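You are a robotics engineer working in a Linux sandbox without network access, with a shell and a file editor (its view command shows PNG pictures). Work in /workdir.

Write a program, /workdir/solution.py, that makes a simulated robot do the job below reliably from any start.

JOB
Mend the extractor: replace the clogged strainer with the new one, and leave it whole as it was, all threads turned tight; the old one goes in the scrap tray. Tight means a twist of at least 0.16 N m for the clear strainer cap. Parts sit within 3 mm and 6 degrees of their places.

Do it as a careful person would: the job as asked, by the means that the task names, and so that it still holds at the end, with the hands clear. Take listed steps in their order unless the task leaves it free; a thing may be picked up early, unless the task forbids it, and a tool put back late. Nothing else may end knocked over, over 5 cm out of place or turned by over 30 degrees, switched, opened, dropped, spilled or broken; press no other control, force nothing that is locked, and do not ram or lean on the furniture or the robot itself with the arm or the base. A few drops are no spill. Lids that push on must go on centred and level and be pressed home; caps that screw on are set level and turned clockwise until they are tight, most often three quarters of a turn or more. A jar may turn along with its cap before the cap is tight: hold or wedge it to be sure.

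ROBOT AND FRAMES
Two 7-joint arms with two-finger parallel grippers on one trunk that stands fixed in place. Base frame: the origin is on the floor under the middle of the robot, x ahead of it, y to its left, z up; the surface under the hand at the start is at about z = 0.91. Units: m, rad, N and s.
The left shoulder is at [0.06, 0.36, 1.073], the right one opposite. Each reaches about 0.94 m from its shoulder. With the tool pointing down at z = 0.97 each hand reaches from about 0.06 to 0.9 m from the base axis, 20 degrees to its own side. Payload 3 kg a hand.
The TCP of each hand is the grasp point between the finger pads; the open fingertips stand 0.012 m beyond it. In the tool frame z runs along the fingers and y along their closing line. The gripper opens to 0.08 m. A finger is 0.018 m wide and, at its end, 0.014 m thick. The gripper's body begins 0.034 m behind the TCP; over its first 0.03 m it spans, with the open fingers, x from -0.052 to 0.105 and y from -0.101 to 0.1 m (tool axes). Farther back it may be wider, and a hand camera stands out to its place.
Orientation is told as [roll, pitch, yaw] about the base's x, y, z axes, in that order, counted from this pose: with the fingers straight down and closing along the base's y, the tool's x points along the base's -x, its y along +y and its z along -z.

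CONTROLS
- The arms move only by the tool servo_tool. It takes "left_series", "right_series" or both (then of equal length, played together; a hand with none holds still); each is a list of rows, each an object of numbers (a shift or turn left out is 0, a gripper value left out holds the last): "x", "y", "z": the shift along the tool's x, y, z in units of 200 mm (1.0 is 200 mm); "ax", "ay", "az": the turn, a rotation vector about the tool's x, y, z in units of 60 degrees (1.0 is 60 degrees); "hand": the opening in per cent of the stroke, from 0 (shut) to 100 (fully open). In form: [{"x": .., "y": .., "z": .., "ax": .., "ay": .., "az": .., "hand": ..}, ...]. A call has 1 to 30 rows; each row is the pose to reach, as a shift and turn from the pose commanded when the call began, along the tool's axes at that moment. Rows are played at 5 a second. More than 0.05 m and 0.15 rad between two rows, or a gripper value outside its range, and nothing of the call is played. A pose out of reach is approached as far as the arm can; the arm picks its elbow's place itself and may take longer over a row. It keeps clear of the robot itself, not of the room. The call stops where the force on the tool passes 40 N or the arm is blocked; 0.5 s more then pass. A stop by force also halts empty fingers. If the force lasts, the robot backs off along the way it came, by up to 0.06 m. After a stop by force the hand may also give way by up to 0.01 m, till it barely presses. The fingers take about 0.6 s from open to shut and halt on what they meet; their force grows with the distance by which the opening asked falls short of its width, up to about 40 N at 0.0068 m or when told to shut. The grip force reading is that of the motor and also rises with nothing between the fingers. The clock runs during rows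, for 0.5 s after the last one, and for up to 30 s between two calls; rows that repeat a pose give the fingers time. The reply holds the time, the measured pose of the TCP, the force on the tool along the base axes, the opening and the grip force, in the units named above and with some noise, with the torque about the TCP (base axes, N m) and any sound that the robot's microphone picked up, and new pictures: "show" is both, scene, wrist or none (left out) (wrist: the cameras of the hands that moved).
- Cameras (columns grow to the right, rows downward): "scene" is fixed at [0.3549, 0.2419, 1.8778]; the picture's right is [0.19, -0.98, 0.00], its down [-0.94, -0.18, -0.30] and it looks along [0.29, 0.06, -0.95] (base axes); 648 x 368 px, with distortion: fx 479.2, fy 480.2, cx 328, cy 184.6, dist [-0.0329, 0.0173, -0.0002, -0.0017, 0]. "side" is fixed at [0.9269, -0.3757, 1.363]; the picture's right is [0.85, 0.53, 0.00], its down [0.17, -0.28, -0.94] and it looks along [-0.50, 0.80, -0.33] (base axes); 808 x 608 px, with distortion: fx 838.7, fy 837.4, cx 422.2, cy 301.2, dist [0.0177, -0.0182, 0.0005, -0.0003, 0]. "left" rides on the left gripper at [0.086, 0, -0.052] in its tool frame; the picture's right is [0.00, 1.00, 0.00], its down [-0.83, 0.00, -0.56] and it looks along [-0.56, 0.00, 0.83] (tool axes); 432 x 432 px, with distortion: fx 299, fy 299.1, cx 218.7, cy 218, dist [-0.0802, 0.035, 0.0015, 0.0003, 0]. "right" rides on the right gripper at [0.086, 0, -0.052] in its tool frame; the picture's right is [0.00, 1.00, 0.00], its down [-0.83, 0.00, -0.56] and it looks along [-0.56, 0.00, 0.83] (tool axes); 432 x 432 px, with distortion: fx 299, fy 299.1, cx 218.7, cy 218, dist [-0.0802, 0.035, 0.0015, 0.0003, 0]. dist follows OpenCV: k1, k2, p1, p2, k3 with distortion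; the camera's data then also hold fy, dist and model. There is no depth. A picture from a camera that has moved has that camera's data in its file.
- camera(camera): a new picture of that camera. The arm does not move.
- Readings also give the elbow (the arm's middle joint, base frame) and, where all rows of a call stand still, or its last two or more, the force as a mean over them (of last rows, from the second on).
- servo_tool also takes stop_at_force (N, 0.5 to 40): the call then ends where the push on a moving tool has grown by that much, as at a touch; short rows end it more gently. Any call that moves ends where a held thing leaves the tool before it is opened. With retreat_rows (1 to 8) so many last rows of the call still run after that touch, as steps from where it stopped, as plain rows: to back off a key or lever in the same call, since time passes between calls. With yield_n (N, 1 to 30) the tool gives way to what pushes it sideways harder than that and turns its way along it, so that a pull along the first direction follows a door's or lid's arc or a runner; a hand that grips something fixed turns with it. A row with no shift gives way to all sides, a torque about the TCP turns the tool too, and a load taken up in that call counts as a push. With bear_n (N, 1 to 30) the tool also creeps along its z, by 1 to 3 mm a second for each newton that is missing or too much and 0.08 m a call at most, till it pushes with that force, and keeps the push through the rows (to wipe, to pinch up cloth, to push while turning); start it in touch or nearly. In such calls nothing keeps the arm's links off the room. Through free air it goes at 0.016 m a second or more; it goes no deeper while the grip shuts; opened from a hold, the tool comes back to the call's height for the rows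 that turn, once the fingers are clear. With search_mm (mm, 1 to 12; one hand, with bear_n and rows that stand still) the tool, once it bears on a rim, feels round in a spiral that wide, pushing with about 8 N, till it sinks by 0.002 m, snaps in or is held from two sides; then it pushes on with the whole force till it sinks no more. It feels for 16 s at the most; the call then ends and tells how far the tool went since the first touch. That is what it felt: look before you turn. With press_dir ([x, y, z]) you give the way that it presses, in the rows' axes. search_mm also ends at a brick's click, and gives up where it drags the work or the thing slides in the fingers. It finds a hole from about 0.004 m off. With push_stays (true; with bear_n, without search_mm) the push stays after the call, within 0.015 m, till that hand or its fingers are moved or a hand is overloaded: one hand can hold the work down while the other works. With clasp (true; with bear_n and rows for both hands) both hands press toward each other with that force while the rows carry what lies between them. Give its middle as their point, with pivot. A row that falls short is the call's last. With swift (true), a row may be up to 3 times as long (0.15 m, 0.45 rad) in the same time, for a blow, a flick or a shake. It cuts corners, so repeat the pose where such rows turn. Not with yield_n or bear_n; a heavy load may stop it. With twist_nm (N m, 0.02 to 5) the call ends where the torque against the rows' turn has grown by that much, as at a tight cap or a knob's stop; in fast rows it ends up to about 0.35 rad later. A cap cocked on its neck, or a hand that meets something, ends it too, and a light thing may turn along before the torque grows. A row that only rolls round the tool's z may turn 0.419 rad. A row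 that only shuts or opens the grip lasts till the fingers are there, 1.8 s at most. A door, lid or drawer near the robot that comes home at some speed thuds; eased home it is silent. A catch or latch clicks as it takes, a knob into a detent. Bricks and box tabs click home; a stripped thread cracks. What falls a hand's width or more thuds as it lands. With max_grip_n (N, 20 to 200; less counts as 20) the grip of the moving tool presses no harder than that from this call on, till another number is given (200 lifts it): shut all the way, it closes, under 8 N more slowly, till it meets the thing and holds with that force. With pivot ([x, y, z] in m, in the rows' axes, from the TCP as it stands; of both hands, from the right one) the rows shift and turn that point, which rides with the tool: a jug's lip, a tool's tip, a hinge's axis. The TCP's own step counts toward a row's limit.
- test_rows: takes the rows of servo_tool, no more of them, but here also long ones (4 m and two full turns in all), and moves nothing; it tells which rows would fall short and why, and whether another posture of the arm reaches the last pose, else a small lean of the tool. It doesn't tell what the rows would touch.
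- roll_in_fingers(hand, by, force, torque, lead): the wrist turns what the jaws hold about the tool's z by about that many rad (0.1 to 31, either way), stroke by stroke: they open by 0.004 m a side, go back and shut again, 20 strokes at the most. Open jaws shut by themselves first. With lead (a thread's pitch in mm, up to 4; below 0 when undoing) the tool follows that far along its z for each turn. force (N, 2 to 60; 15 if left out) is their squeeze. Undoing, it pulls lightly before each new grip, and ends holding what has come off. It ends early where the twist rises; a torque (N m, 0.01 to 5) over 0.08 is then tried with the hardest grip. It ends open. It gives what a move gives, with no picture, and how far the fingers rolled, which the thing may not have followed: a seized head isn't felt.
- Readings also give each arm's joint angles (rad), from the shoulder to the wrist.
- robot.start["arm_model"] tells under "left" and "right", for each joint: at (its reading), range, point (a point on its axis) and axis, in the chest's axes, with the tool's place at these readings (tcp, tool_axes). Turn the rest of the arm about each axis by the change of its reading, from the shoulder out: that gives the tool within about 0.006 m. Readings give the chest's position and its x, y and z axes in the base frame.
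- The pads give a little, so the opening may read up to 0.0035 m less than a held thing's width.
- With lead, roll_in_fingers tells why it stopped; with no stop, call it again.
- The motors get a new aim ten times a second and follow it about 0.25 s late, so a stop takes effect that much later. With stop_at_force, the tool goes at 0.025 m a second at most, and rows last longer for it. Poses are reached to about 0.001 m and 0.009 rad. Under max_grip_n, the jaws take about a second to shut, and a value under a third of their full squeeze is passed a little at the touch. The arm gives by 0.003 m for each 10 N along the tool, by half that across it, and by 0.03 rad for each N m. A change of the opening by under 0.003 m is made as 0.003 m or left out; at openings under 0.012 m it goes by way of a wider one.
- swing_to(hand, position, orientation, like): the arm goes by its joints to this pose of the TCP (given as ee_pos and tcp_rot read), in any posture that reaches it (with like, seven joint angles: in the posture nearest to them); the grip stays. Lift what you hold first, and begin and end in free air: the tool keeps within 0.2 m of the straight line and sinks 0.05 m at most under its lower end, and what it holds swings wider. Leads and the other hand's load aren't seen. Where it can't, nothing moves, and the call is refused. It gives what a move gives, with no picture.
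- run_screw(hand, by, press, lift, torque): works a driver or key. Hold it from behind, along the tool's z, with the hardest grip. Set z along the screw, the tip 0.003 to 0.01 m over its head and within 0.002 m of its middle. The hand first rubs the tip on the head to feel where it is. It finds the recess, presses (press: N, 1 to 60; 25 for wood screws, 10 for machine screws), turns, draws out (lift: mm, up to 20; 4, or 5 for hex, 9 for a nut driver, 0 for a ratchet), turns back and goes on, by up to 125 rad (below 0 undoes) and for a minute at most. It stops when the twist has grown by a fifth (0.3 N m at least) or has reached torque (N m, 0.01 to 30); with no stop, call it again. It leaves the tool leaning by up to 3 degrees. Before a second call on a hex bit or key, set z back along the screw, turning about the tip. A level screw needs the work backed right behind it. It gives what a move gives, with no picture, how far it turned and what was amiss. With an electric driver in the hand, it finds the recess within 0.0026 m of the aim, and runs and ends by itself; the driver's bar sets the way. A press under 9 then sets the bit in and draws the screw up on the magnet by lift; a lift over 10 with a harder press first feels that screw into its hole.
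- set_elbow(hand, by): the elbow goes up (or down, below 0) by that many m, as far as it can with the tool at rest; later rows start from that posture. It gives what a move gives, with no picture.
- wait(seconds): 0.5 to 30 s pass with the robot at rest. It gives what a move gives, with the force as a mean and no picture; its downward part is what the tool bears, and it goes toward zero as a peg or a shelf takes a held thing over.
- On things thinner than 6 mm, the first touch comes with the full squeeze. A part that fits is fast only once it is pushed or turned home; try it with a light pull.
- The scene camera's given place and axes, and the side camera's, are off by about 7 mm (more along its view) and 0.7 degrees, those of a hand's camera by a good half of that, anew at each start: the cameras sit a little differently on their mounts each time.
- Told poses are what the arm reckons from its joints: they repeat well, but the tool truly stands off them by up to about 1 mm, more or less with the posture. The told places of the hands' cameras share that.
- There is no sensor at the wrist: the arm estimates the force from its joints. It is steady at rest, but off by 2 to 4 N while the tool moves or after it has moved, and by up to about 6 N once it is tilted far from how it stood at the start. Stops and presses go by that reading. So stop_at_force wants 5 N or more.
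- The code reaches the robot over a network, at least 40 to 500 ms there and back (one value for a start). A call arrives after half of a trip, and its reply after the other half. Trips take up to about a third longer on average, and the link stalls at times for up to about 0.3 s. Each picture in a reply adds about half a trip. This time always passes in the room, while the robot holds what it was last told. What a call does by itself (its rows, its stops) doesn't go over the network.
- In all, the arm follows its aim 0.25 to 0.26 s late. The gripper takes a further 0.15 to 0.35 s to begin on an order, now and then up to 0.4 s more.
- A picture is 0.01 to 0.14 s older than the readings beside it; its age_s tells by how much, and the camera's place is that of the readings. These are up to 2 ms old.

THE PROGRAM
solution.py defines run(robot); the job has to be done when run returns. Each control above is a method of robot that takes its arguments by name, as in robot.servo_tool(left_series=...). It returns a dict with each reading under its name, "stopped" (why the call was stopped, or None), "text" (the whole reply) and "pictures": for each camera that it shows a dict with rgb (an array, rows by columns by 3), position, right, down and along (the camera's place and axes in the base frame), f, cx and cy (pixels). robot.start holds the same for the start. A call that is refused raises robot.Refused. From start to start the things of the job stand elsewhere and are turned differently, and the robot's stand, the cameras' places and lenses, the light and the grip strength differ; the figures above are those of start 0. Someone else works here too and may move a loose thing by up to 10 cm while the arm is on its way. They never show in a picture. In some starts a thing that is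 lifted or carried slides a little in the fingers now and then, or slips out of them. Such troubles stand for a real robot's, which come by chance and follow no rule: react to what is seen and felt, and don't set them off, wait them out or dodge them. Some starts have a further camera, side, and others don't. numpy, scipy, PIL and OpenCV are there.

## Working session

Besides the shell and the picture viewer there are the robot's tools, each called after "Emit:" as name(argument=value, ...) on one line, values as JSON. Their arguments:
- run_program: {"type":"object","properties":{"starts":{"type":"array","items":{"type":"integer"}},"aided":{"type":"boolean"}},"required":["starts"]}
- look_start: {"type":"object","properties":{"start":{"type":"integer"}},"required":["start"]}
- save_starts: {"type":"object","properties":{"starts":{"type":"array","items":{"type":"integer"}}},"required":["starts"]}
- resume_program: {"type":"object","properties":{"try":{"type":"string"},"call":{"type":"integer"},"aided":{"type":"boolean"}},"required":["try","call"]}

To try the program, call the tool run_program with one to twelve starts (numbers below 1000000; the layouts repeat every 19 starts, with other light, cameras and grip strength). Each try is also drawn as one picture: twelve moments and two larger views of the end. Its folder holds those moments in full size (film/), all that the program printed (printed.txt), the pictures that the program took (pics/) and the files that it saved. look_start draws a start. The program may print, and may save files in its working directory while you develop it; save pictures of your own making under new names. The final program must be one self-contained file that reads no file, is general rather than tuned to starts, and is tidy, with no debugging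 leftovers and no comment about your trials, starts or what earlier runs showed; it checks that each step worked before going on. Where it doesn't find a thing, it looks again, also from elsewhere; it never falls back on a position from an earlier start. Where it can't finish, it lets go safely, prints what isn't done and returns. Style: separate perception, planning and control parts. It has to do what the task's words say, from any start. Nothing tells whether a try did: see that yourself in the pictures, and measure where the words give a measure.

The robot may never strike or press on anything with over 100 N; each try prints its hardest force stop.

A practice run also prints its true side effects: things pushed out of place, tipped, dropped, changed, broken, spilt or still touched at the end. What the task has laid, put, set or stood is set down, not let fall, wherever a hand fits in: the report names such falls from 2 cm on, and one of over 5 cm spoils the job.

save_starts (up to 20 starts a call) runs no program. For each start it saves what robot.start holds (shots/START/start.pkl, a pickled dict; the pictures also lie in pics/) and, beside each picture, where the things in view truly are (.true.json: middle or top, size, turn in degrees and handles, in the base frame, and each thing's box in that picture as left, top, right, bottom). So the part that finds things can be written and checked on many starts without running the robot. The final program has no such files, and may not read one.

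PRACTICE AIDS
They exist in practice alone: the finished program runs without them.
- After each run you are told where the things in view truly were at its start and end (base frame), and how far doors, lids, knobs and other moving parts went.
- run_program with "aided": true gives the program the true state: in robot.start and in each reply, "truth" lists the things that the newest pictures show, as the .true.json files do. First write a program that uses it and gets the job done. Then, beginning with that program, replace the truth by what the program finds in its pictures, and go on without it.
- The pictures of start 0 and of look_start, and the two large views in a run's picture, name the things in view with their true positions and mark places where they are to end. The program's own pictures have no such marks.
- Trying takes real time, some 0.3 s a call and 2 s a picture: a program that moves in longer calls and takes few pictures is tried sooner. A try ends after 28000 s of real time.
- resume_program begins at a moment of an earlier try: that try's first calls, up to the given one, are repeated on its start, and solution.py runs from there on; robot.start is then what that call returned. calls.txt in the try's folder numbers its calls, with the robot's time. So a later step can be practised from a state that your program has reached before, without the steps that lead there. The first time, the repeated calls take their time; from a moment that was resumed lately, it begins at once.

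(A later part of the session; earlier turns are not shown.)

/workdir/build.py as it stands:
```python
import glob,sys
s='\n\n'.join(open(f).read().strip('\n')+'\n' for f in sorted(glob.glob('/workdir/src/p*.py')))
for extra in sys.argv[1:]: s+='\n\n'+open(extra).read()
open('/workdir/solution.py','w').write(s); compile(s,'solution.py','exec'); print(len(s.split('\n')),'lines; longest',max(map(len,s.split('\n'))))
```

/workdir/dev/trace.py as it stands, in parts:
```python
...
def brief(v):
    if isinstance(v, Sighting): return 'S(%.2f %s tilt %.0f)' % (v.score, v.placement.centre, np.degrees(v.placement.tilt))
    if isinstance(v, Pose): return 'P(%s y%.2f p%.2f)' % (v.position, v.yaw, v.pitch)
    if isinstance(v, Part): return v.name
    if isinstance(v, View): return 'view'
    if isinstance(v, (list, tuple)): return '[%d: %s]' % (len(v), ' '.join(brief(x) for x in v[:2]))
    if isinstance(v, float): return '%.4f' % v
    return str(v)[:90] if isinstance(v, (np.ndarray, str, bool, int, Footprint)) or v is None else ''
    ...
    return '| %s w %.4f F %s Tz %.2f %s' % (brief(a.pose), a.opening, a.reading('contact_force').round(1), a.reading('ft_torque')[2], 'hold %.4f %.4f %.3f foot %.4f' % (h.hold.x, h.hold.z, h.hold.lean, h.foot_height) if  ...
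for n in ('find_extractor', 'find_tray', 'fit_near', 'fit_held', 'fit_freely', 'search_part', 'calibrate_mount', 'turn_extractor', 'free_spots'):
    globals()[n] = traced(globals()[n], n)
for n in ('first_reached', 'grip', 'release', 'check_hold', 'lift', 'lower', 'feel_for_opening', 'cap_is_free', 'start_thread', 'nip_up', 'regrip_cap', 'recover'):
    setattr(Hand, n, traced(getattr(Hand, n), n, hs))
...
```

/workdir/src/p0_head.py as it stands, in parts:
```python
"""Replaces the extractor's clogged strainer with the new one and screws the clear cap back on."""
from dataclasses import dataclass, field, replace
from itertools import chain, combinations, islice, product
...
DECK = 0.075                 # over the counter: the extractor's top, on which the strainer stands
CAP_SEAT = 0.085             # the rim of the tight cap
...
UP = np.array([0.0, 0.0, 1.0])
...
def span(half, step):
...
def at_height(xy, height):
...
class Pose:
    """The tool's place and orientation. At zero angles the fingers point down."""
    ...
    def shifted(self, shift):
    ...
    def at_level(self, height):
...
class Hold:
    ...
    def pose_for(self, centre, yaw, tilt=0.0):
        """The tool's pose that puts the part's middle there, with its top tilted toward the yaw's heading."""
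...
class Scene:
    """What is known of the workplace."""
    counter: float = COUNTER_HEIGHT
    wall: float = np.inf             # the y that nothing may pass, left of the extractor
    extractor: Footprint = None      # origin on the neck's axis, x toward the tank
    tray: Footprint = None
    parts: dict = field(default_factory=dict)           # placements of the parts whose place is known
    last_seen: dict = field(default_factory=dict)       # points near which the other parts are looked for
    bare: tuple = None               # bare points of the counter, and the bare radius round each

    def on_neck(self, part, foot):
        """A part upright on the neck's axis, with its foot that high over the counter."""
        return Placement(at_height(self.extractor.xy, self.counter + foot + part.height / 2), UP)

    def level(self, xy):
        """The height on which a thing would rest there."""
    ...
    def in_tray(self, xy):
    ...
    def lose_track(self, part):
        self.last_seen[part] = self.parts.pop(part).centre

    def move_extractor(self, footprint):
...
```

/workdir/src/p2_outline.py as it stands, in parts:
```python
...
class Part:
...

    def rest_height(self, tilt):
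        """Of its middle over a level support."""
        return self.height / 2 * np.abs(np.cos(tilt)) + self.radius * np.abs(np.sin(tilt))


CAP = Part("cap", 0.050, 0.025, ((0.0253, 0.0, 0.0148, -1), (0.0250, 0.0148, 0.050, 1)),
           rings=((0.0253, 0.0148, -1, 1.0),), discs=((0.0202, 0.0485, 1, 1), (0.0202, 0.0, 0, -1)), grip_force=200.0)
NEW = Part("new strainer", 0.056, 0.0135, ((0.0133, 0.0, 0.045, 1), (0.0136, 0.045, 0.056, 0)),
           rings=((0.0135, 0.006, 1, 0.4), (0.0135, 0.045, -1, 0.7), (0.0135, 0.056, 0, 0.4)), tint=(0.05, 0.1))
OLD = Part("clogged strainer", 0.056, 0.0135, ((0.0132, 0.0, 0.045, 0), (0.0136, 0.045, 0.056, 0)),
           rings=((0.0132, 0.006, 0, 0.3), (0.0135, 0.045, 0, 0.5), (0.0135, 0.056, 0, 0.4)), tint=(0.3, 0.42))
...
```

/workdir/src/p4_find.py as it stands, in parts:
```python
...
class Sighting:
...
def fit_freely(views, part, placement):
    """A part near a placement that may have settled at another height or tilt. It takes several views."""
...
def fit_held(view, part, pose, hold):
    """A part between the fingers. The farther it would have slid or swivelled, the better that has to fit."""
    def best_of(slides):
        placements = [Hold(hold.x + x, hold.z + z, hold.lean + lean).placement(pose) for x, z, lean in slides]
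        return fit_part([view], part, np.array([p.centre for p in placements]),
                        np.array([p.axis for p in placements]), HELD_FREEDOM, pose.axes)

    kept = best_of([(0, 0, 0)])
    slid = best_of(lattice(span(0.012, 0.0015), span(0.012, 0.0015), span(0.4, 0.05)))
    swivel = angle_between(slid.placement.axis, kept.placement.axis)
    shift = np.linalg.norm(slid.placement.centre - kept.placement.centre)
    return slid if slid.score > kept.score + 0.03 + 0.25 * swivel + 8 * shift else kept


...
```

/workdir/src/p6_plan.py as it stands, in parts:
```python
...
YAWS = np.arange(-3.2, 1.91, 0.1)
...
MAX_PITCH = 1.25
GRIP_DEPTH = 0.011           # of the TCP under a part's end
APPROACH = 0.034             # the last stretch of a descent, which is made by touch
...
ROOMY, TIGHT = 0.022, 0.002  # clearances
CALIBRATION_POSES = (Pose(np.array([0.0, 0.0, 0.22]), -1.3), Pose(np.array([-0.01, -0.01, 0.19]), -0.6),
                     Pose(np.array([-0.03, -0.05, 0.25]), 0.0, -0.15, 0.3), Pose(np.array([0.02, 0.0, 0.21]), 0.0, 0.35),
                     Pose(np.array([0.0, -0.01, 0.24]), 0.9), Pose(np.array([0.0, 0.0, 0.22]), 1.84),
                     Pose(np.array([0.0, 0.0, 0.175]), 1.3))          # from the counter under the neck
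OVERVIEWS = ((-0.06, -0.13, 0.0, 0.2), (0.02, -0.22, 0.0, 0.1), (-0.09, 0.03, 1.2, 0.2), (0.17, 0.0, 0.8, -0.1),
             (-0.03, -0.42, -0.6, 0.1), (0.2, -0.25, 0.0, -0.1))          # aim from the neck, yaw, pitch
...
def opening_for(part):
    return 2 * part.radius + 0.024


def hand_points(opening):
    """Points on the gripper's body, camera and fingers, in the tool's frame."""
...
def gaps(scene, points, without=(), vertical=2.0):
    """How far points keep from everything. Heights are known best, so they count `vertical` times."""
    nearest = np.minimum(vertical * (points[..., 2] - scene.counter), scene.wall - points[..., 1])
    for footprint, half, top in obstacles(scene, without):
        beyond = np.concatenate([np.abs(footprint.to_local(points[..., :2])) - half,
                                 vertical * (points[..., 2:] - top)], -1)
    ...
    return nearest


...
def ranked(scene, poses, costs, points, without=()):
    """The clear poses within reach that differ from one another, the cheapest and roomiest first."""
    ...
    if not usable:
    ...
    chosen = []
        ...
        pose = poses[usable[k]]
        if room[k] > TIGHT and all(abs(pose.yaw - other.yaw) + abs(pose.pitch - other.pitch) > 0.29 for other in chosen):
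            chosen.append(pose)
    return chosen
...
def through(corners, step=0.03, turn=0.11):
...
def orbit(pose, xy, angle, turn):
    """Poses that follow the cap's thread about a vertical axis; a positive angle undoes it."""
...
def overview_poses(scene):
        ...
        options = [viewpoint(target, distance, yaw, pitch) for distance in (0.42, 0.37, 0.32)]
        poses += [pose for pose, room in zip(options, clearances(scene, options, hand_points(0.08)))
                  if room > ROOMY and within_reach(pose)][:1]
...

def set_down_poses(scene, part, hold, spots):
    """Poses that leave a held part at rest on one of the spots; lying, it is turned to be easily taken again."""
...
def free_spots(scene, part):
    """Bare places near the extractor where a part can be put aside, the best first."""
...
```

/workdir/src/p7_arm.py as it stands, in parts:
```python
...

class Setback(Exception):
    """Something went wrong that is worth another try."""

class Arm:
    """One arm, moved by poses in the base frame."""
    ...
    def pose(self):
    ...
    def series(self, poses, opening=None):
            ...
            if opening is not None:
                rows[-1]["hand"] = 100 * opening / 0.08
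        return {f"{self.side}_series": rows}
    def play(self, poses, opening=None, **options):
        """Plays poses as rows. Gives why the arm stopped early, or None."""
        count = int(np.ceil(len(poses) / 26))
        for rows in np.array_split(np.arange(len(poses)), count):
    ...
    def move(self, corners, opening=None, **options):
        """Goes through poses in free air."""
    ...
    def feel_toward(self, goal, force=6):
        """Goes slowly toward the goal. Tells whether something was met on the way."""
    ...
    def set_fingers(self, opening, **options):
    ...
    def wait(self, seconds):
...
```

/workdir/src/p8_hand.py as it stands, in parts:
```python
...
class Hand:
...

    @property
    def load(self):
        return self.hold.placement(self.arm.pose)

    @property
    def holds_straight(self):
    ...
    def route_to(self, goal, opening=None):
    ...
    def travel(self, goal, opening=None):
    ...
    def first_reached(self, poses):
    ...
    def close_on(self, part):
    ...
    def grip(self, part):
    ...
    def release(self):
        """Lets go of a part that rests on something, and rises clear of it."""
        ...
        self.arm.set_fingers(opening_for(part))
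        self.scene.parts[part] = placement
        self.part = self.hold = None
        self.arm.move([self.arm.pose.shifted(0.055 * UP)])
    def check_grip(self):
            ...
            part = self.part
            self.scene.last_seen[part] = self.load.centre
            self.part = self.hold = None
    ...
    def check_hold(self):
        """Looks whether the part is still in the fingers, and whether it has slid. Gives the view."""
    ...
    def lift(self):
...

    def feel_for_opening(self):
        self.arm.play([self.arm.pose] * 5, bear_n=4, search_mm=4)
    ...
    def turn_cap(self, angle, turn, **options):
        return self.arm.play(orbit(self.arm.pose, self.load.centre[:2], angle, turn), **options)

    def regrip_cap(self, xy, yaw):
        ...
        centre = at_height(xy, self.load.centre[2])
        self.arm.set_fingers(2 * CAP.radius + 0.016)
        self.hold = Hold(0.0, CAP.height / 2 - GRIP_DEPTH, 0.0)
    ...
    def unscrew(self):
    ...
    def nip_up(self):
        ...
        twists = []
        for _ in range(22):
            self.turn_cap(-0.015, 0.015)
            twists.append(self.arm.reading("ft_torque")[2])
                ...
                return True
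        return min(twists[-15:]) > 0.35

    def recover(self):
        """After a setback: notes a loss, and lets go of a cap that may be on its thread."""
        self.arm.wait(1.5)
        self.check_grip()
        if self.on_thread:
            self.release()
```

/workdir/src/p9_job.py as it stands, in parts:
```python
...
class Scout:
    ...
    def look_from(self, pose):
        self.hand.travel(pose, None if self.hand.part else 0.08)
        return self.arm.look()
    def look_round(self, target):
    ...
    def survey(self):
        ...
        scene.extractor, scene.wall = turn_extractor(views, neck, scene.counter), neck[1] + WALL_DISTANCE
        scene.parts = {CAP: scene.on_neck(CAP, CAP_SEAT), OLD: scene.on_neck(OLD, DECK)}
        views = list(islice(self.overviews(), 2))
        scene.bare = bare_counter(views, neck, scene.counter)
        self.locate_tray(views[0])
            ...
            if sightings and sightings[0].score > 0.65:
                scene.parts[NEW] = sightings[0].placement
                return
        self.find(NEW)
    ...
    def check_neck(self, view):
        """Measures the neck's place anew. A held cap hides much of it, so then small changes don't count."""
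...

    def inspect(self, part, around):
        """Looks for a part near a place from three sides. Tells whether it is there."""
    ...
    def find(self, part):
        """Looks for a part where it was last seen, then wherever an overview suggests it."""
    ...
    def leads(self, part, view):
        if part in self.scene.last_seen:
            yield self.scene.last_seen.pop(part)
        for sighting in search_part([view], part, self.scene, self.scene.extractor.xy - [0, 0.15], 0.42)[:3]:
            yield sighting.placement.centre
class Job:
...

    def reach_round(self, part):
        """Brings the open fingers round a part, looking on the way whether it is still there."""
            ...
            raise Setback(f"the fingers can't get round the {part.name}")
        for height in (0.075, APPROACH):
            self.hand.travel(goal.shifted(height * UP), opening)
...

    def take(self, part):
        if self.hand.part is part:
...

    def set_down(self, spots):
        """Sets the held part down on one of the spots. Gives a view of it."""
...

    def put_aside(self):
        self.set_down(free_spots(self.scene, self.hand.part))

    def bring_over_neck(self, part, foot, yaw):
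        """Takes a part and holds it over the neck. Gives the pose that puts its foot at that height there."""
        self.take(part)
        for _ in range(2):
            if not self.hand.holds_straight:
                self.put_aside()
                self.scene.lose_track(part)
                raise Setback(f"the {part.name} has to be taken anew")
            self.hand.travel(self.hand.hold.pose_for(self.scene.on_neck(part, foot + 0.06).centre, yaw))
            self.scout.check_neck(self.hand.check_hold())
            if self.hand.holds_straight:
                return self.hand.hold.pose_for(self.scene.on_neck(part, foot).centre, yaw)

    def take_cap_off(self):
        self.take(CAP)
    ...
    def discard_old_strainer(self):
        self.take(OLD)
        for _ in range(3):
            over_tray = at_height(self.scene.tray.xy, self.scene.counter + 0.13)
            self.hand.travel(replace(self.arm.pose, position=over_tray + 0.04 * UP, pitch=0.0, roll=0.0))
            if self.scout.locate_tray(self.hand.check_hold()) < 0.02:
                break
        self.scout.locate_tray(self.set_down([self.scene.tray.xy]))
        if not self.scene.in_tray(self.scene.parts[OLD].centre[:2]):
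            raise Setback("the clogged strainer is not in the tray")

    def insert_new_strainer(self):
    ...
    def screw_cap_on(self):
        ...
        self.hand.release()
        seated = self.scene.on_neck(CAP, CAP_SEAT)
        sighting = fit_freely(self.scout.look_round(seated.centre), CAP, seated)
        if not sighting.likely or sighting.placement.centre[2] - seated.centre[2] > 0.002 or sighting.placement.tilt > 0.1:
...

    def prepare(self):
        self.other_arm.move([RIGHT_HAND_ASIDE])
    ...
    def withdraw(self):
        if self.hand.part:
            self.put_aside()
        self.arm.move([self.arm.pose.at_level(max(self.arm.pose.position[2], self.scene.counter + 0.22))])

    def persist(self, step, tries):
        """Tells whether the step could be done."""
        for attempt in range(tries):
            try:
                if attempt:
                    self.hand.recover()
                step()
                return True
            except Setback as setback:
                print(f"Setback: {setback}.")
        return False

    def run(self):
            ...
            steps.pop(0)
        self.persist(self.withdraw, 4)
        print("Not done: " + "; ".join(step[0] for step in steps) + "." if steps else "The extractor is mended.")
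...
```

View /workdir/v/a.png

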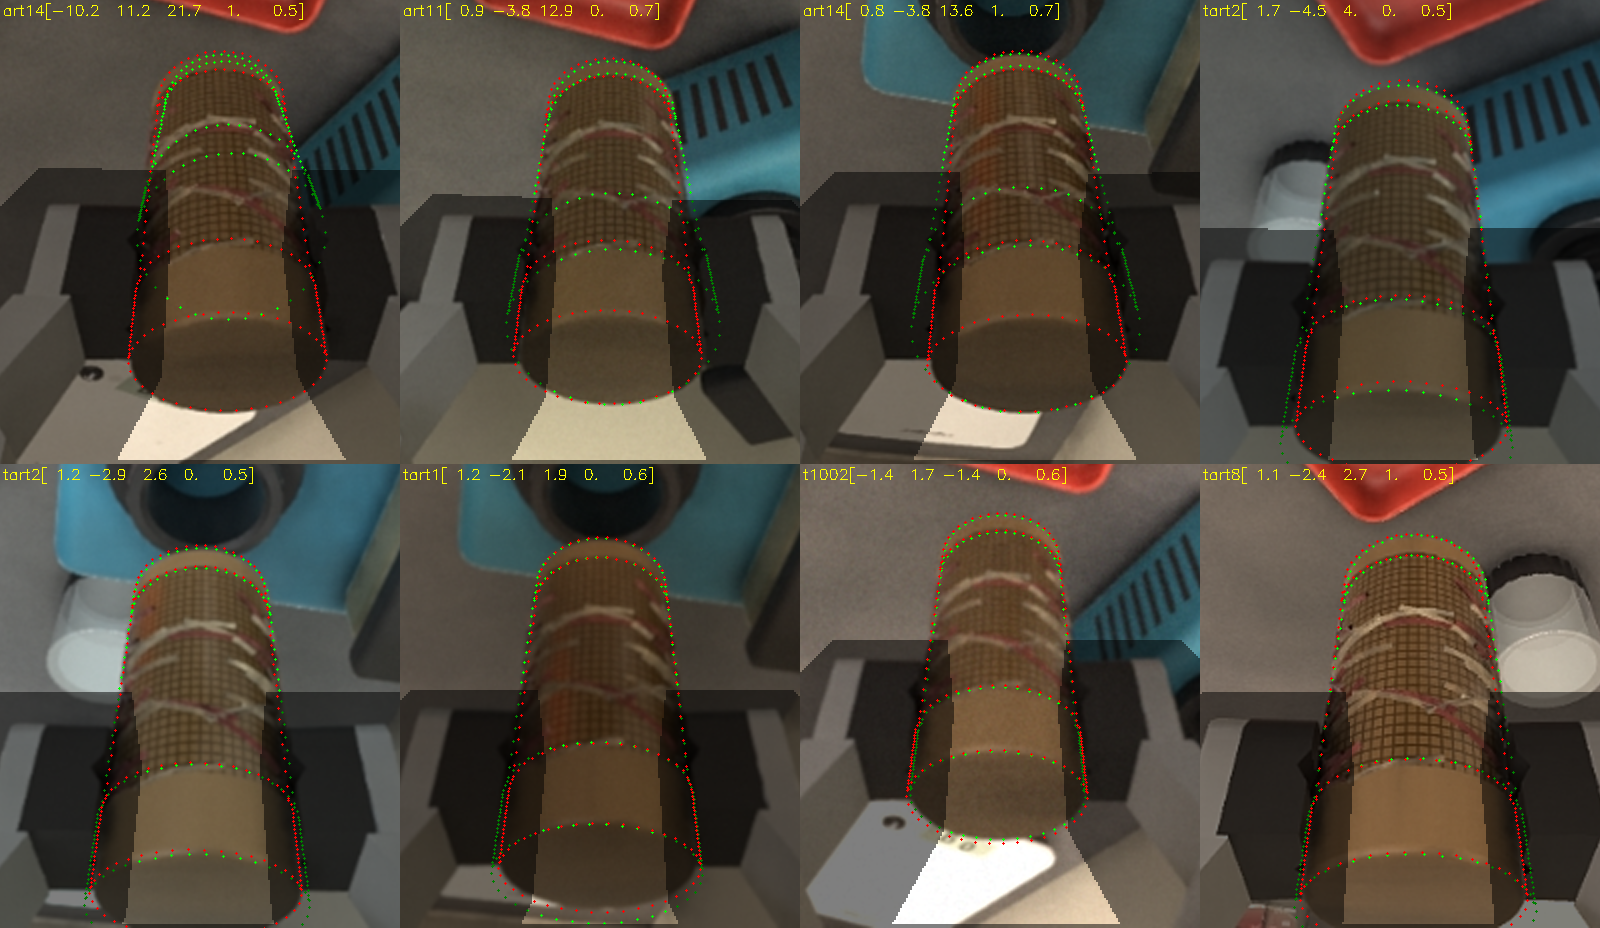

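```bash
cd /workdir/dev; (python3 t_search.py 0 > /tmp/s0.txt 2>&1 &  python3 t_search.py 1 > /tmp/s1.txt 2>&1; wait); cat /tmp/s0.txt /tmp/s1.txt
```

```text
_start0 clear s 90 | 0.77(2,89°) 0.65(141,89°) 0.57(127,179°) | 0.74(1,90°) 0.56(137,89°) 0.54(142,90°) ||  0.74(1,90°) 0.51(14,90°) 0.42(77,69°) [0.02 0.07] 19s 11s
_start0 clogged 0 | 0.73(5,179°) 0.72(3,0°) | 0.64(3,179°) 0.62(2,0°) ||  0.81(1,0°) 0.77(1,179°) 0.77(1,0°) [0.32 0.43] 18s 13s
_start0 straine 90 | 0.79(3,89°) 0.79(3,89°) 0.64(327,0°) | 0.78(2,90°) 0.76(2,90°) 0.58(245,90°) ||  0.85(1,90°) 0.80(1,89°) 0.50(8,93°) [0.06 0.1 ] 15s 8s
_start5 clogged 90 | 0.69(1,90°) 0.67(1,89°) | 0.62(1,90°) ||  0.62(2,89°) 0.61(2,89°) 0.57(2,90°) [0.25 0.35] 14s 10s
_start5 straine 90 | 0.82(2,89°) 0.79(19,179°) 0.77(2,89°) | 0.84(2,89°) 0.79(19,179°) 0.78(3,89°) ||  0.84(2,90°) 0.79(13,179°) 0.78(2,89°) [0.05 0.07] 14s 4s
Traceback (most recent call last):
  File "/workdir/dev/t_search.py", line 11, in <module>
    print(r[-7:],name[:7],t['tilt'],'|',rep(G[0],t),'|',rep(G[1],t),'|| ',rep(S,t),head_tint(V[0],part,S[0].placement),'%.0fs %.0fs'%(t1-t0,time.time()-t1),flush=True)
                                                                                                       ~^^^
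IndexError: list index out of range
_start2 clogged 90 | 0.67(1,90°) 0.64(1,89°) | 0.70(2,89°) 0.67(1,90°) ||  0.75(1,90°) 0.71(0,91°) 0.69(0,89°) [0.16 0.31] 15s 16s
_start2 straine 90 | 0.80(2,90°) 0.78(2,90°) 0.57(453,90°) | 0.78(1,89°) 0.76(2,90°) 0.45(19,0°) ||  0.83(1,89°) 0.80(1,90°) 0.40(14,90°) [-0.03 -0.  ] 14s 9s
_start6 clear s 90 | 0.82(4,90°) 0.64(235,89°) 0.61(240,89°) | 0.86(3,89°) 0.58(13,90°) 0.56(233,90°) ||  0.83(1,90°) 0.63(11,89°) 0.42(14,89°) [0.03 0.07] 19s 5s
_start6 clogged 90 |  | 0.61(1,90°) 0.59(0,89°) ||  0.65(1,89°) 0.61(1,90°) 0.60(1,92°) [0.25 0.36] 15s 12s
_start6 straine 90 | 0.79(2,89°) 0.75(2,90°) 0.62(342,90°) | 0.79(1,90°) 0.73(0,90°) 0.51(128,179°) ||  0.81(2,89°) 0.77(2,90°) 0.77(2,91°) [-0.    0.06] 13s 11s
start11 clear s 90 | 0.65(5,89°) 0.62(249,89°) 0.49(262,179°) | 0.64(242,90°) 0.64(6,89°) 0.59(247,0°) ||  0.65(6,90°) 0.52(31,89°) 0.52(24,90°) [-0.01  0.06] 19s 4s
start11 clogged 90 | 0.75(7,89°) 0.70(8,90°) | 0.76(5,89°) 0.71(1,90°) ||  0.74(0,90°) 0.72(0,90°) 0.67(21,136°) [0.23 0.4 ] 17s 12s
start11 straine 90 | 0.76(5,89°) 0.74(5,89°) 0.66(232,90°) | 0.71(4,89°) 0.70(4,89°) 0.49(328,179°) ||  0.67(5,89°) 0.64(5,89°) 0.44(22,179°) [-0.  0.] 16s 3s
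```

```bash
cd /workdir; sed -i 's/0.03 + 0.25 \* swivel + 8 \* shift/0.03 + 0.5 * swivel + 8 * shift/' src/p4_find.py; cd dev; for s in 1 2 3; do python3 t_held.py $s; done
```

```text
[[-1.47 -4.46 -2.18  0.    0.24]
 [-1.33 -2.32 -1.45  0.    0.54]
 [-0.55  0.67 -0.76  0.    0.64]
 [ 1.02  1.52  2.45  1.    0.67]
 [ 2.55  1.76 13.57  1.    0.68]]
[[-1.17 -3.75 -1.67  0.    0.49]
 [-1.01 -0.67 -1.41  0.    0.59]
 [-0.41  0.44 -0.91  0.    0.71]
 [ 0.47  1.15  1.5   1.    0.74]
 [ 1.86  1.59  2.99  1.    0.75]]
[[-1.14 -4.17 -2.26  0.    0.42]
 [-0.63 -1.24 -0.67  0.    0.46]
 [ 0.05  0.05 -0.08  0.    0.56]
 [ 0.74  0.65  1.03  1.    0.67]
 [ 1.81  1.03  5.58  1.    0.75]]
```

View /workdir/v/s1.png

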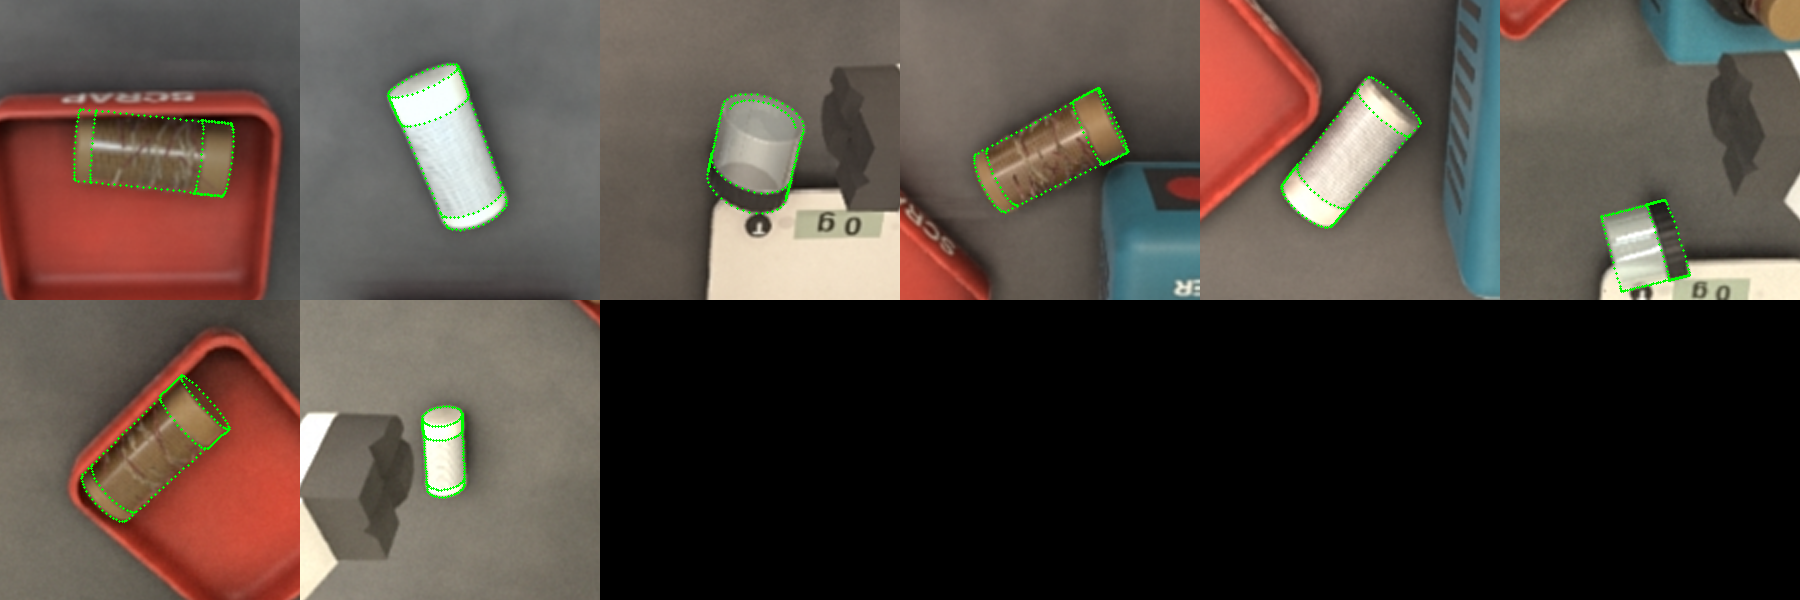

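```bash
cd /workdir; cat > dev/ed.py <<'E'
def sub(f,a,b):
    f='/workdir/src/'+f; s=open(f).read(); assert s.count(a)==1,(f,a,s.count(a)); open(f,'w').write(s.replace(a,b))
E
python3 - <<'E'
import sys; sys.path.insert(0,'dev')
from ed import sub
sub('p0_head.py','''    last_seen: dict = field(default_factory=dict)       # points near which the other parts are looked for''',
 '''    lost: dict = field(default_factory=dict)            # where the parts that are being sought were last seen''')
sub('p0_head.py','''        self.last_seen[part] = self.parts.pop(part).centre
''','''        self.lost[part] = self.parts.pop(part).centre

    def note(self, part, placement):
        self.lost.pop(part, None)
        self.parts[part] = placement
''')
sub('p0_head.py','from dataclasses import','from contextlib import suppress\nfrom dataclasses import')
sub('p6_plan.py','''    """How far points keep from everything. Heights are known best, so they count `vertical` times."""
''','''    """How far points keep from everything, with a lost part standing on any of it. Heights are known best,
    so they count `vertical` times."""
    points = points - max([part.height for part in scene.lost], default=0.0) * UP
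''')
sub('p6_plan.py','''def set_down_poses(''','''def end_grasps(scene, part, opening):
    """Poses that take a lying part by its two ends."""
    placement = scene.parts[part]
    point = placement.centre + (part.radius - 0.008) * UP
    yaws = placement.azimuth + np.pi * np.arange(-2.5, 2)
    poses = [Pose(point, yaw, pitch) for yaw in yaws if YAWS[0] <= yaw <= YAWS[-1] for pitch in span(1.0, 0.1)]
    return ranked(scene, poses, [0.03 * abs(pose.pitch) for pose in poses], hand_points(opening), without=[part])


def set_down_poses(''')

sub('p8_hand.py','self.scene.last_seen[part] = self.load.centre','self.scene.lost[part] = self.load.centre')
sub('p8_hand.py','''        return self.arm.play(orbit(self.arm.pose, self.load.centre[:2], angle, turn), **options)
''','''        """Each call starts from where the cap holds the hand, so that the arm doesn't drag the extractor."""
        calls = int(np.ceil(abs(angle) / (turn * ROWS_PER_CALL)))
        for _ in range(calls):
            stopped = self.arm.play(orbit(self.arm.pose, self.load.centre[:2], angle / calls, turn), **options)
            if stopped:
                return stopped
        return None
''')
sub('p7_arm.py','''class Setback(Exception):''','''ROWS_PER_CALL = 26


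class Setback(Exception):''')
sub('p7_arm.py','len(poses) / 26','len(poses) / ROWS_PER_CALL')
sub('p8_hand.py','''        for _ in range(22):
            self.turn_cap(-0.015, 0.015)''','''        for _ in range(32):
            self.turn_cap(-0.01, 0.01)''')
sub('p8_hand.py','min(twists[-15:])','min(twists[-22:])')
sub('p8_hand.py','''        self.arm.wait(1.5)
        self.check_grip()
        if self.on_thread:
            self.release()
''','''        self.arm.wait(1.5)
        with suppress(Setback):
            self.check_grip()
            if self.on_thread:
                self.release()

    def let_go_below(self):
        """Sets the load down on whatever lies under it."""
        self.arm.feel_toward(self.arm.pose.at_level(self.scene.counter))
        self.release()
''')
sub('p8_hand.py','''    def feel_for_opening(self):''','''    def shift_by_ends(self, part, spot):
        """Moves the lying part whose ends are between the fingers to a spot on the counter."""
        start, opening, centre = self.arm.pose, self.arm.opening, self.scene.parts[part].centre
        goal = start.shifted(at_height(spot, self.scene.counter + part.radius) - centre)
        self.scene.lose_track(part)
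        try:
            self.close_on(part, part.height, GENTLE_GRIP)
            self.scene.lost[part] = at_height(spot, centre[2])
            self.travel(goal.shifted(APPROACH * UP))
            self.arm.feel_toward(goal.shifted(-0.012 * UP))
        finally:
            self.arm.set_fingers(opening)

    def feel_for_opening(self):''')
E
grep -n "close_on\|grip_force" src/*.py
```

```text
src/p2_outline.py:11:    grip_force: float = 25.0
src/p2_outline.py:20:           rings=((0.0253, 0.0148, -1, 1.0),), discs=((0.0202, 0.0485, 1, 1), (0.0202, 0.0, 0, -1)), grip_force=200.0)
src/p8_hand.py:43:    def close_on(self, part):
src/p8_hand.py:44:        self.arm.set_fingers(0.0, max_grip_n=part.grip_force)
src/p8_hand.py:51:        self.close_on(part)
src/p8_hand.py:109:            self.close_on(part, part.height, GENTLE_GRIP)
src/p8_hand.py:137:        self.close_on(CAP)
```

```bash
cd /workdir; python3 - <<'E'
import sys; sys.path.insert(0,'dev')
from ed import sub
s=open('src/p8_hand.py').read()
a=s.index('    def shift_by_ends'); b=s.index('    def feel_for_opening')
s=s[:a]+'''    def shift_by_ends(self, part, goal):
        """Carries the lying part whose ends are between the fingers until the tool is at the goal."""
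        opening = self.arm.opening
        self.scene.lose_track(part)
        self.close_on(part, part.height)
        self.travel(goal.shifted(APPROACH * UP))
        self.arm.feel_toward(goal.shifted(-0.012 * UP))
        self.arm.set_fingers(opening)
        self.scene.lost[part] = goal.position

'''+s[b:]
open('src/p8_hand.py','w').write(s)
sub('p8_hand.py','''    def close_on(self, part):
        self.arm.set_fingers(0.0, max_grip_n=part.grip_force)
        self.arm.set_fingers(0.0)
        if abs(self.arm.opening - 2 * part.radius) > 0.005:
            self.arm.set_fingers(opening_for(part))
''','''    def close_on(self, part, width):
        opening = self.arm.opening
        self.arm.set_fingers(0.0, max_grip_n=part.grip_force)
        self.arm.set_fingers(0.0)
        if abs(self.arm.opening - width) > 0.005:
            self.arm.set_fingers(min(opening, FULL_OPENING))
''')
sub('p8_hand.py','        self.close_on(part)\n','        self.close_on(part, part.width)\n')
sub('p8_hand.py','self.close_on(CAP)','self.close_on(CAP, CAP.width)')
sub('p8_hand.py','2 * CAP.radius + 0.016','CAP.width + 0.016')
sub('p8_hand.py','self.arm.set_fingers(min(opening, FULL_OPENING))','self.arm.set_fingers(opening)')
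sub('p7_arm.py','100 * opening / 0.08','100 * min(opening / FULL_OPENING, 1.0)')
sub('p2_outline.py','''    def rest_height(self, tilt):''','''    @property
    def width(self):
        return 2 * self.radius

    def rest_height(self, tilt):''')
sub('p6_plan.py','return 2 * part.radius + 0.024','return part.width + OPENING_PLAY[0]')
sub('p6_plan.py','GRIP_DEPTH =','FULL_OPENING = 0.08\nOPENING_PLAY = (0.024, 0.01)       # by how much the fingers are wider than what they go round\nGRIP_DEPTH =')
s=open('src/p6_plan.py').read().replace('hand_points(0.08)','hand_points(FULL_OPENING)'); open('src/p6_plan.py','w').write(s)
sub('p6_plan.py','''def set_down_poses(''','''def clear_poses(scene, part, grasp):
    """Poses that leave a lying part, taken by its ends in this pose, out in the open."""
    shifts = [at_height(xy, scene.counter + part.radius) - scene.parts[part].centre for xy in free_spots(scene, part)]
    return ranked(scene, [grasp.shifted(shift) for shift in shifts], 0.003 * np.arange(len(shifts)),
                  hand_points(FULL_OPENING), without=[part])


def set_down_poses(''')
sub('p7_arm.py','''class Arm:''','''class OutOfGrasp(Setback):
    """The fingers can't get round a part."""


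class Arm:''')

f='p9_job.py'
sub(f,'None if self.hand.part else 0.08','None if self.hand.part else FULL_OPENING')
sub(f,'''OLD: scene.on_neck(OLD, DECK)}
''','''OLD: scene.on_neck(OLD, DECK)}
        scene.lost = {NEW: at_height(neck, scene.counter)}
''')
sub(f,'''                scene.parts[NEW] = sightings[0].placement
''','''                scene.note(NEW, sightings[0].placement)
''')
sub(f,'''                self.scene.parts[part] = placement
                return True''','''                self.scene.note(part, placement)
                return True''')
sub(f,'''        if part in self.scene.last_seen:
            yield self.scene.last_seen.pop(part)
''','''        yield self.scene.lost[part]
''')
sub(f,'''    def inspect(self, part, around):''','''    def check_cap_seated(self):
        seated = self.scene.on_neck(CAP, CAP_SEAT)
        views = self.look_round(seated.centre)
        sighting = fit_freely(views, CAP, seated) if views else Sighting(0.0, seated)
        height = sighting.placement.centre[2] - seated.centre[2]
        if not sighting.likely or height > 0.002 or sighting.placement.tilt > 0.1:
            raise Setback("the cap is not down on its seat")

    def inspect(self, part, around):''')
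s=open('src/'+f).read()
a=s.index('    def reach_round'); b=s.index('        for height in (0.075, APPROACH):')
s=s[:a]+'''    def choose_grasp(self, part, planner, width):
        """The best pose and opening that the arm reaches, or None."""
        for play in OPENING_PLAY:
            goal = self.hand.first_reached(planner(self.scene, part, width + play))
            if goal:
                return goal, width + play
        return None

    def reach_round(self, part, goal, opening):
        """Brings the open fingers round a part, looking on the way whether it is still there."""
'''+s[b:]
a=s.index('    def take(self'); b=s.index('    def set_down(')
s=s[:a]+'''    def shift_clear(self, part):
        """Takes a part that lies against something by its ends, and lays it down in the open."""
        lying = abs(self.scene.parts[part].axis[2]) < 0.25
        grasp = self.choose_grasp(part, end_grasps, part.height) if lying else None
        goals = clear_poses(self.scene, part, grasp[0]) if grasp else []
        if not goals:
            self.scene.lose_track(part)
            raise OutOfGrasp(f"the fingers can't get round the {part.name}")
        self.reach_round(part, *grasp)
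        self.hand.shift_by_ends(part, goals[0])

    def take(self, part):
        if self.hand.part is part:
            return
        if part in self.scene.lost:
            self.scout.find(part)
        grasp = self.choose_grasp(part, grasps, part.width)
        if not grasp:
            self.shift_clear(part)
            raise Setback(f"the {part.name} had to be moved clear")
        self.reach_round(part, *grasp)
        self.hand.grip(part)
        if self.hand.on_thread:
            self.hand.unscrew()
        self.hand.lift()

'''+s[b:]
a=s.index('    def put_aside'); b=s.index('    def take_cap_off')
s=s[:a]+'''    def put_aside(self):
        if self.hand.part:
            self.set_down(free_spots(self.scene, self.hand.part))

    def bring_over_neck(self, part, foot, yaw):
        """Takes a part and holds it over the neck. Gives the pose that puts its foot at that height there."""
        self.take(part)
        if self.hand.holds_straight:
            self.hand.travel(self.hand.hold.pose_for(self.scene.on_neck(part, foot + 0.06).centre, yaw))
            self.scout.check_neck(self.hand.check_hold())
        if not self.hand.holds_straight:
            self.put_aside()
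            self.scene.lose_track(part)
            raise Setback(f"the {part.name} has to be taken anew")
        return self.hand.hold.pose_for(self.scene.on_neck(part, foot).centre, yaw)

'''+s[b:]
open('src/'+f,'w').write(s)
sub(f,'''        self.take(OLD)
        for _ in range(3):
            over_tray = at_height(self.scene.tray.xy, self.scene.counter + 0.13)
            self.hand.travel(replace(self.arm.pose, position=over_tray + 0.04 * UP, pitch=0.0, roll=0.0))
''','''        try:
            self.take(OLD)
        except OutOfGrasp:
            if not self.scene.in_tray(self.scene.lost[OLD][:2]):
                raise
            del self.scene.lost[OLD]
            return
        for _ in range(3):
            self.hand.travel(Pose(at_height(self.scene.tray.xy, self.scene.counter + 0.16), self.arm.pose.yaw))
''')
s=open('src/'+f).read()
a=s.index('        seated = self.scene.on_neck(CAP, CAP_SEAT)\n        sighting = fit_freely(self.scout'); b=s.index('    def prepare')
s=s[:a]+'        self.scout.check_cap_seated()\n\n'+s[b:]
open('src/'+f,'w').write(s)
sub(f,'''        if self.hand.part:
            self.put_aside()
        self.arm.move(''','''        if self.hand.part:
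            self.hand.let_go_below()
        self.arm.move(''')
sub(f,'''        for attempt in range(tries):
            try:
                if attempt:
                    self.hand.recover()
                step()
                return True
            except Setback as setback:
                print(f"Setback: {setback}.")
''','''        for _ in range(tries):
            try:
                step()
                return True
            except Setback as setback:
                print(f"Setback: {setback}.")
                self.hand.recover()
''')
sub(f,'''        self.persist(self.withdraw, 4)''','''        self.persist(self.put_aside, 3)
        self.persist(self.withdraw, 3)''')
E
grep -n "last_seen" src/*.py; python3 build.py; awk 'length>120{print FILENAME":"FNR": "length}' src/*.py
```

```text
1628 lines; longest 121
src/p6_plan.py:19: 121
src/p6_plan.py:111: 121
```

```bash
cd /workdir; python3 - <<'E'
import sys; sys.path.insert(0,'dev')
from ed import sub
sub('p6_plan.py','''CALIBRATION_POSES = (Pose(np.array([0.0, 0.0, 0.22]), -1.3), Pose(np.array([-0.01, -0.01, 0.19]), -0.6),
                     Pose(np.array([-0.03, -0.05, 0.25]), 0.0, -0.15, 0.3), Pose(np.array([0.02, 0.0, 0.21]), 0.0, 0.35),
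                     Pose(np.array([0.0, -0.01, 0.24]), 0.9), Pose(np.array([0.0, 0.0, 0.22]), 1.84),
                     Pose(np.array([0.0, 0.0, 0.175]), 1.3))          # from the counter under the neck
''','''CALIBRATION_POSES = (        # from the counter under the neck
    Pose(np.array([0.0, 0.0, 0.22]), -1.3), Pose(np.array([-0.01, -0.01, 0.19]), -0.6),
    Pose(np.array([-0.03, -0.05, 0.25]), 0.0, -0.15, 0.3), Pose(np.array([0.02, 0.0, 0.21]), 0.0, 0.35),
    Pose(np.array([0.0, -0.01, 0.24]), 0.9), Pose(np.array([0.0, 0.0, 0.22]), 1.84),
    Pose(np.array([0.0, 0.0, 0.175]), 1.3))
''')
sub('p6_plan.py','''        if room[k] > TIGHT and all(abs(pose.yaw - other.yaw) + abs(pose.pitch - other.pitch) > 0.29 for other in chosen):
''','''        novel = all(abs(pose.yaw - other.yaw) + abs(pose.pitch - other.pitch) > 0.29 for other in chosen)
        if novel and room[k] > TIGHT:
''')
E
cat > dev/x_drop.py <<'E'
def prepare_test(robot, job):
    rng = np.random.default_rng(int(robot.start['pictures']['left']['rgb'].astype(np.int64).sum()))
    cases = CASES if 'CASES' in globals() else [0, 1, 2, 3]
    plan = {int(k): float(rng.choice([0, 0, .25, .45, .65, 1.])) for k in rng.choice(cases, min(2, len(cases)), replace=False)}
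    print('PLAN', plan)
    stage = {'k': -1}
    for k, n in enumerate(['take_cap_off', 'discard_old_strainer', 'insert_new_strainer', 'screw_cap_on']):
        def wrap(f, k):
            def g():
                stage['k'] = k; return f()
            return g
        setattr(job, n, wrap(getattr(job, n), k))
    travel = job.hand.travel
    def forced(goal, opening=None):
        h = job.hand
        if h.part and stage['k'] in plan:
            share = plan.pop(stage['k'])
            poses = through(h.route_to(goal)); n = int(round(share * len(poses)))
            if n: h.arm.play(poses[:n])
            rest = poses[n:n + 2] if share else []
            rest = rest + [(rest or [h.arm.pose])[-1]] * 3
            h.arm.play(rest, h.part.width + .007)
            note('FORCED DROP', h.part.name, share, brief(h.arm.pose))
            h.arm.set_fingers(0.0)
            raise Setback('forced drop')
        return travel(goal, opening)
    job.hand.travel = forced
E
python3 - <<'E'
s=open('/workdir/dev/trace.py').read()
s=s.replace("'regrip_cap', 'recover')","'regrip_cap', 'recover', 'shift_by_ends', 'let_go_below')")
s=s.replace("for n in ('find_extractor',","for n in ('find_extractor', 'grasps', 'end_grasps', 'set_down_poses',")
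s=s.replace("'S(%.2f %s tilt %.0f)' % (v.score, v.placement.centre, np.degrees(v.placement.tilt))","'S(%.2f %s tilt %.0f az %.0f)' % (v.score, v.placement.centre, np.degrees(v.placement.tilt), np.degrees(v.placement.azimuth))")
open('/workdir/dev/trace.py','w').write(s)
E
python3 build.py dev/trace.py dev/x_drop.py
```

```text
1706 lines; longest 235
```

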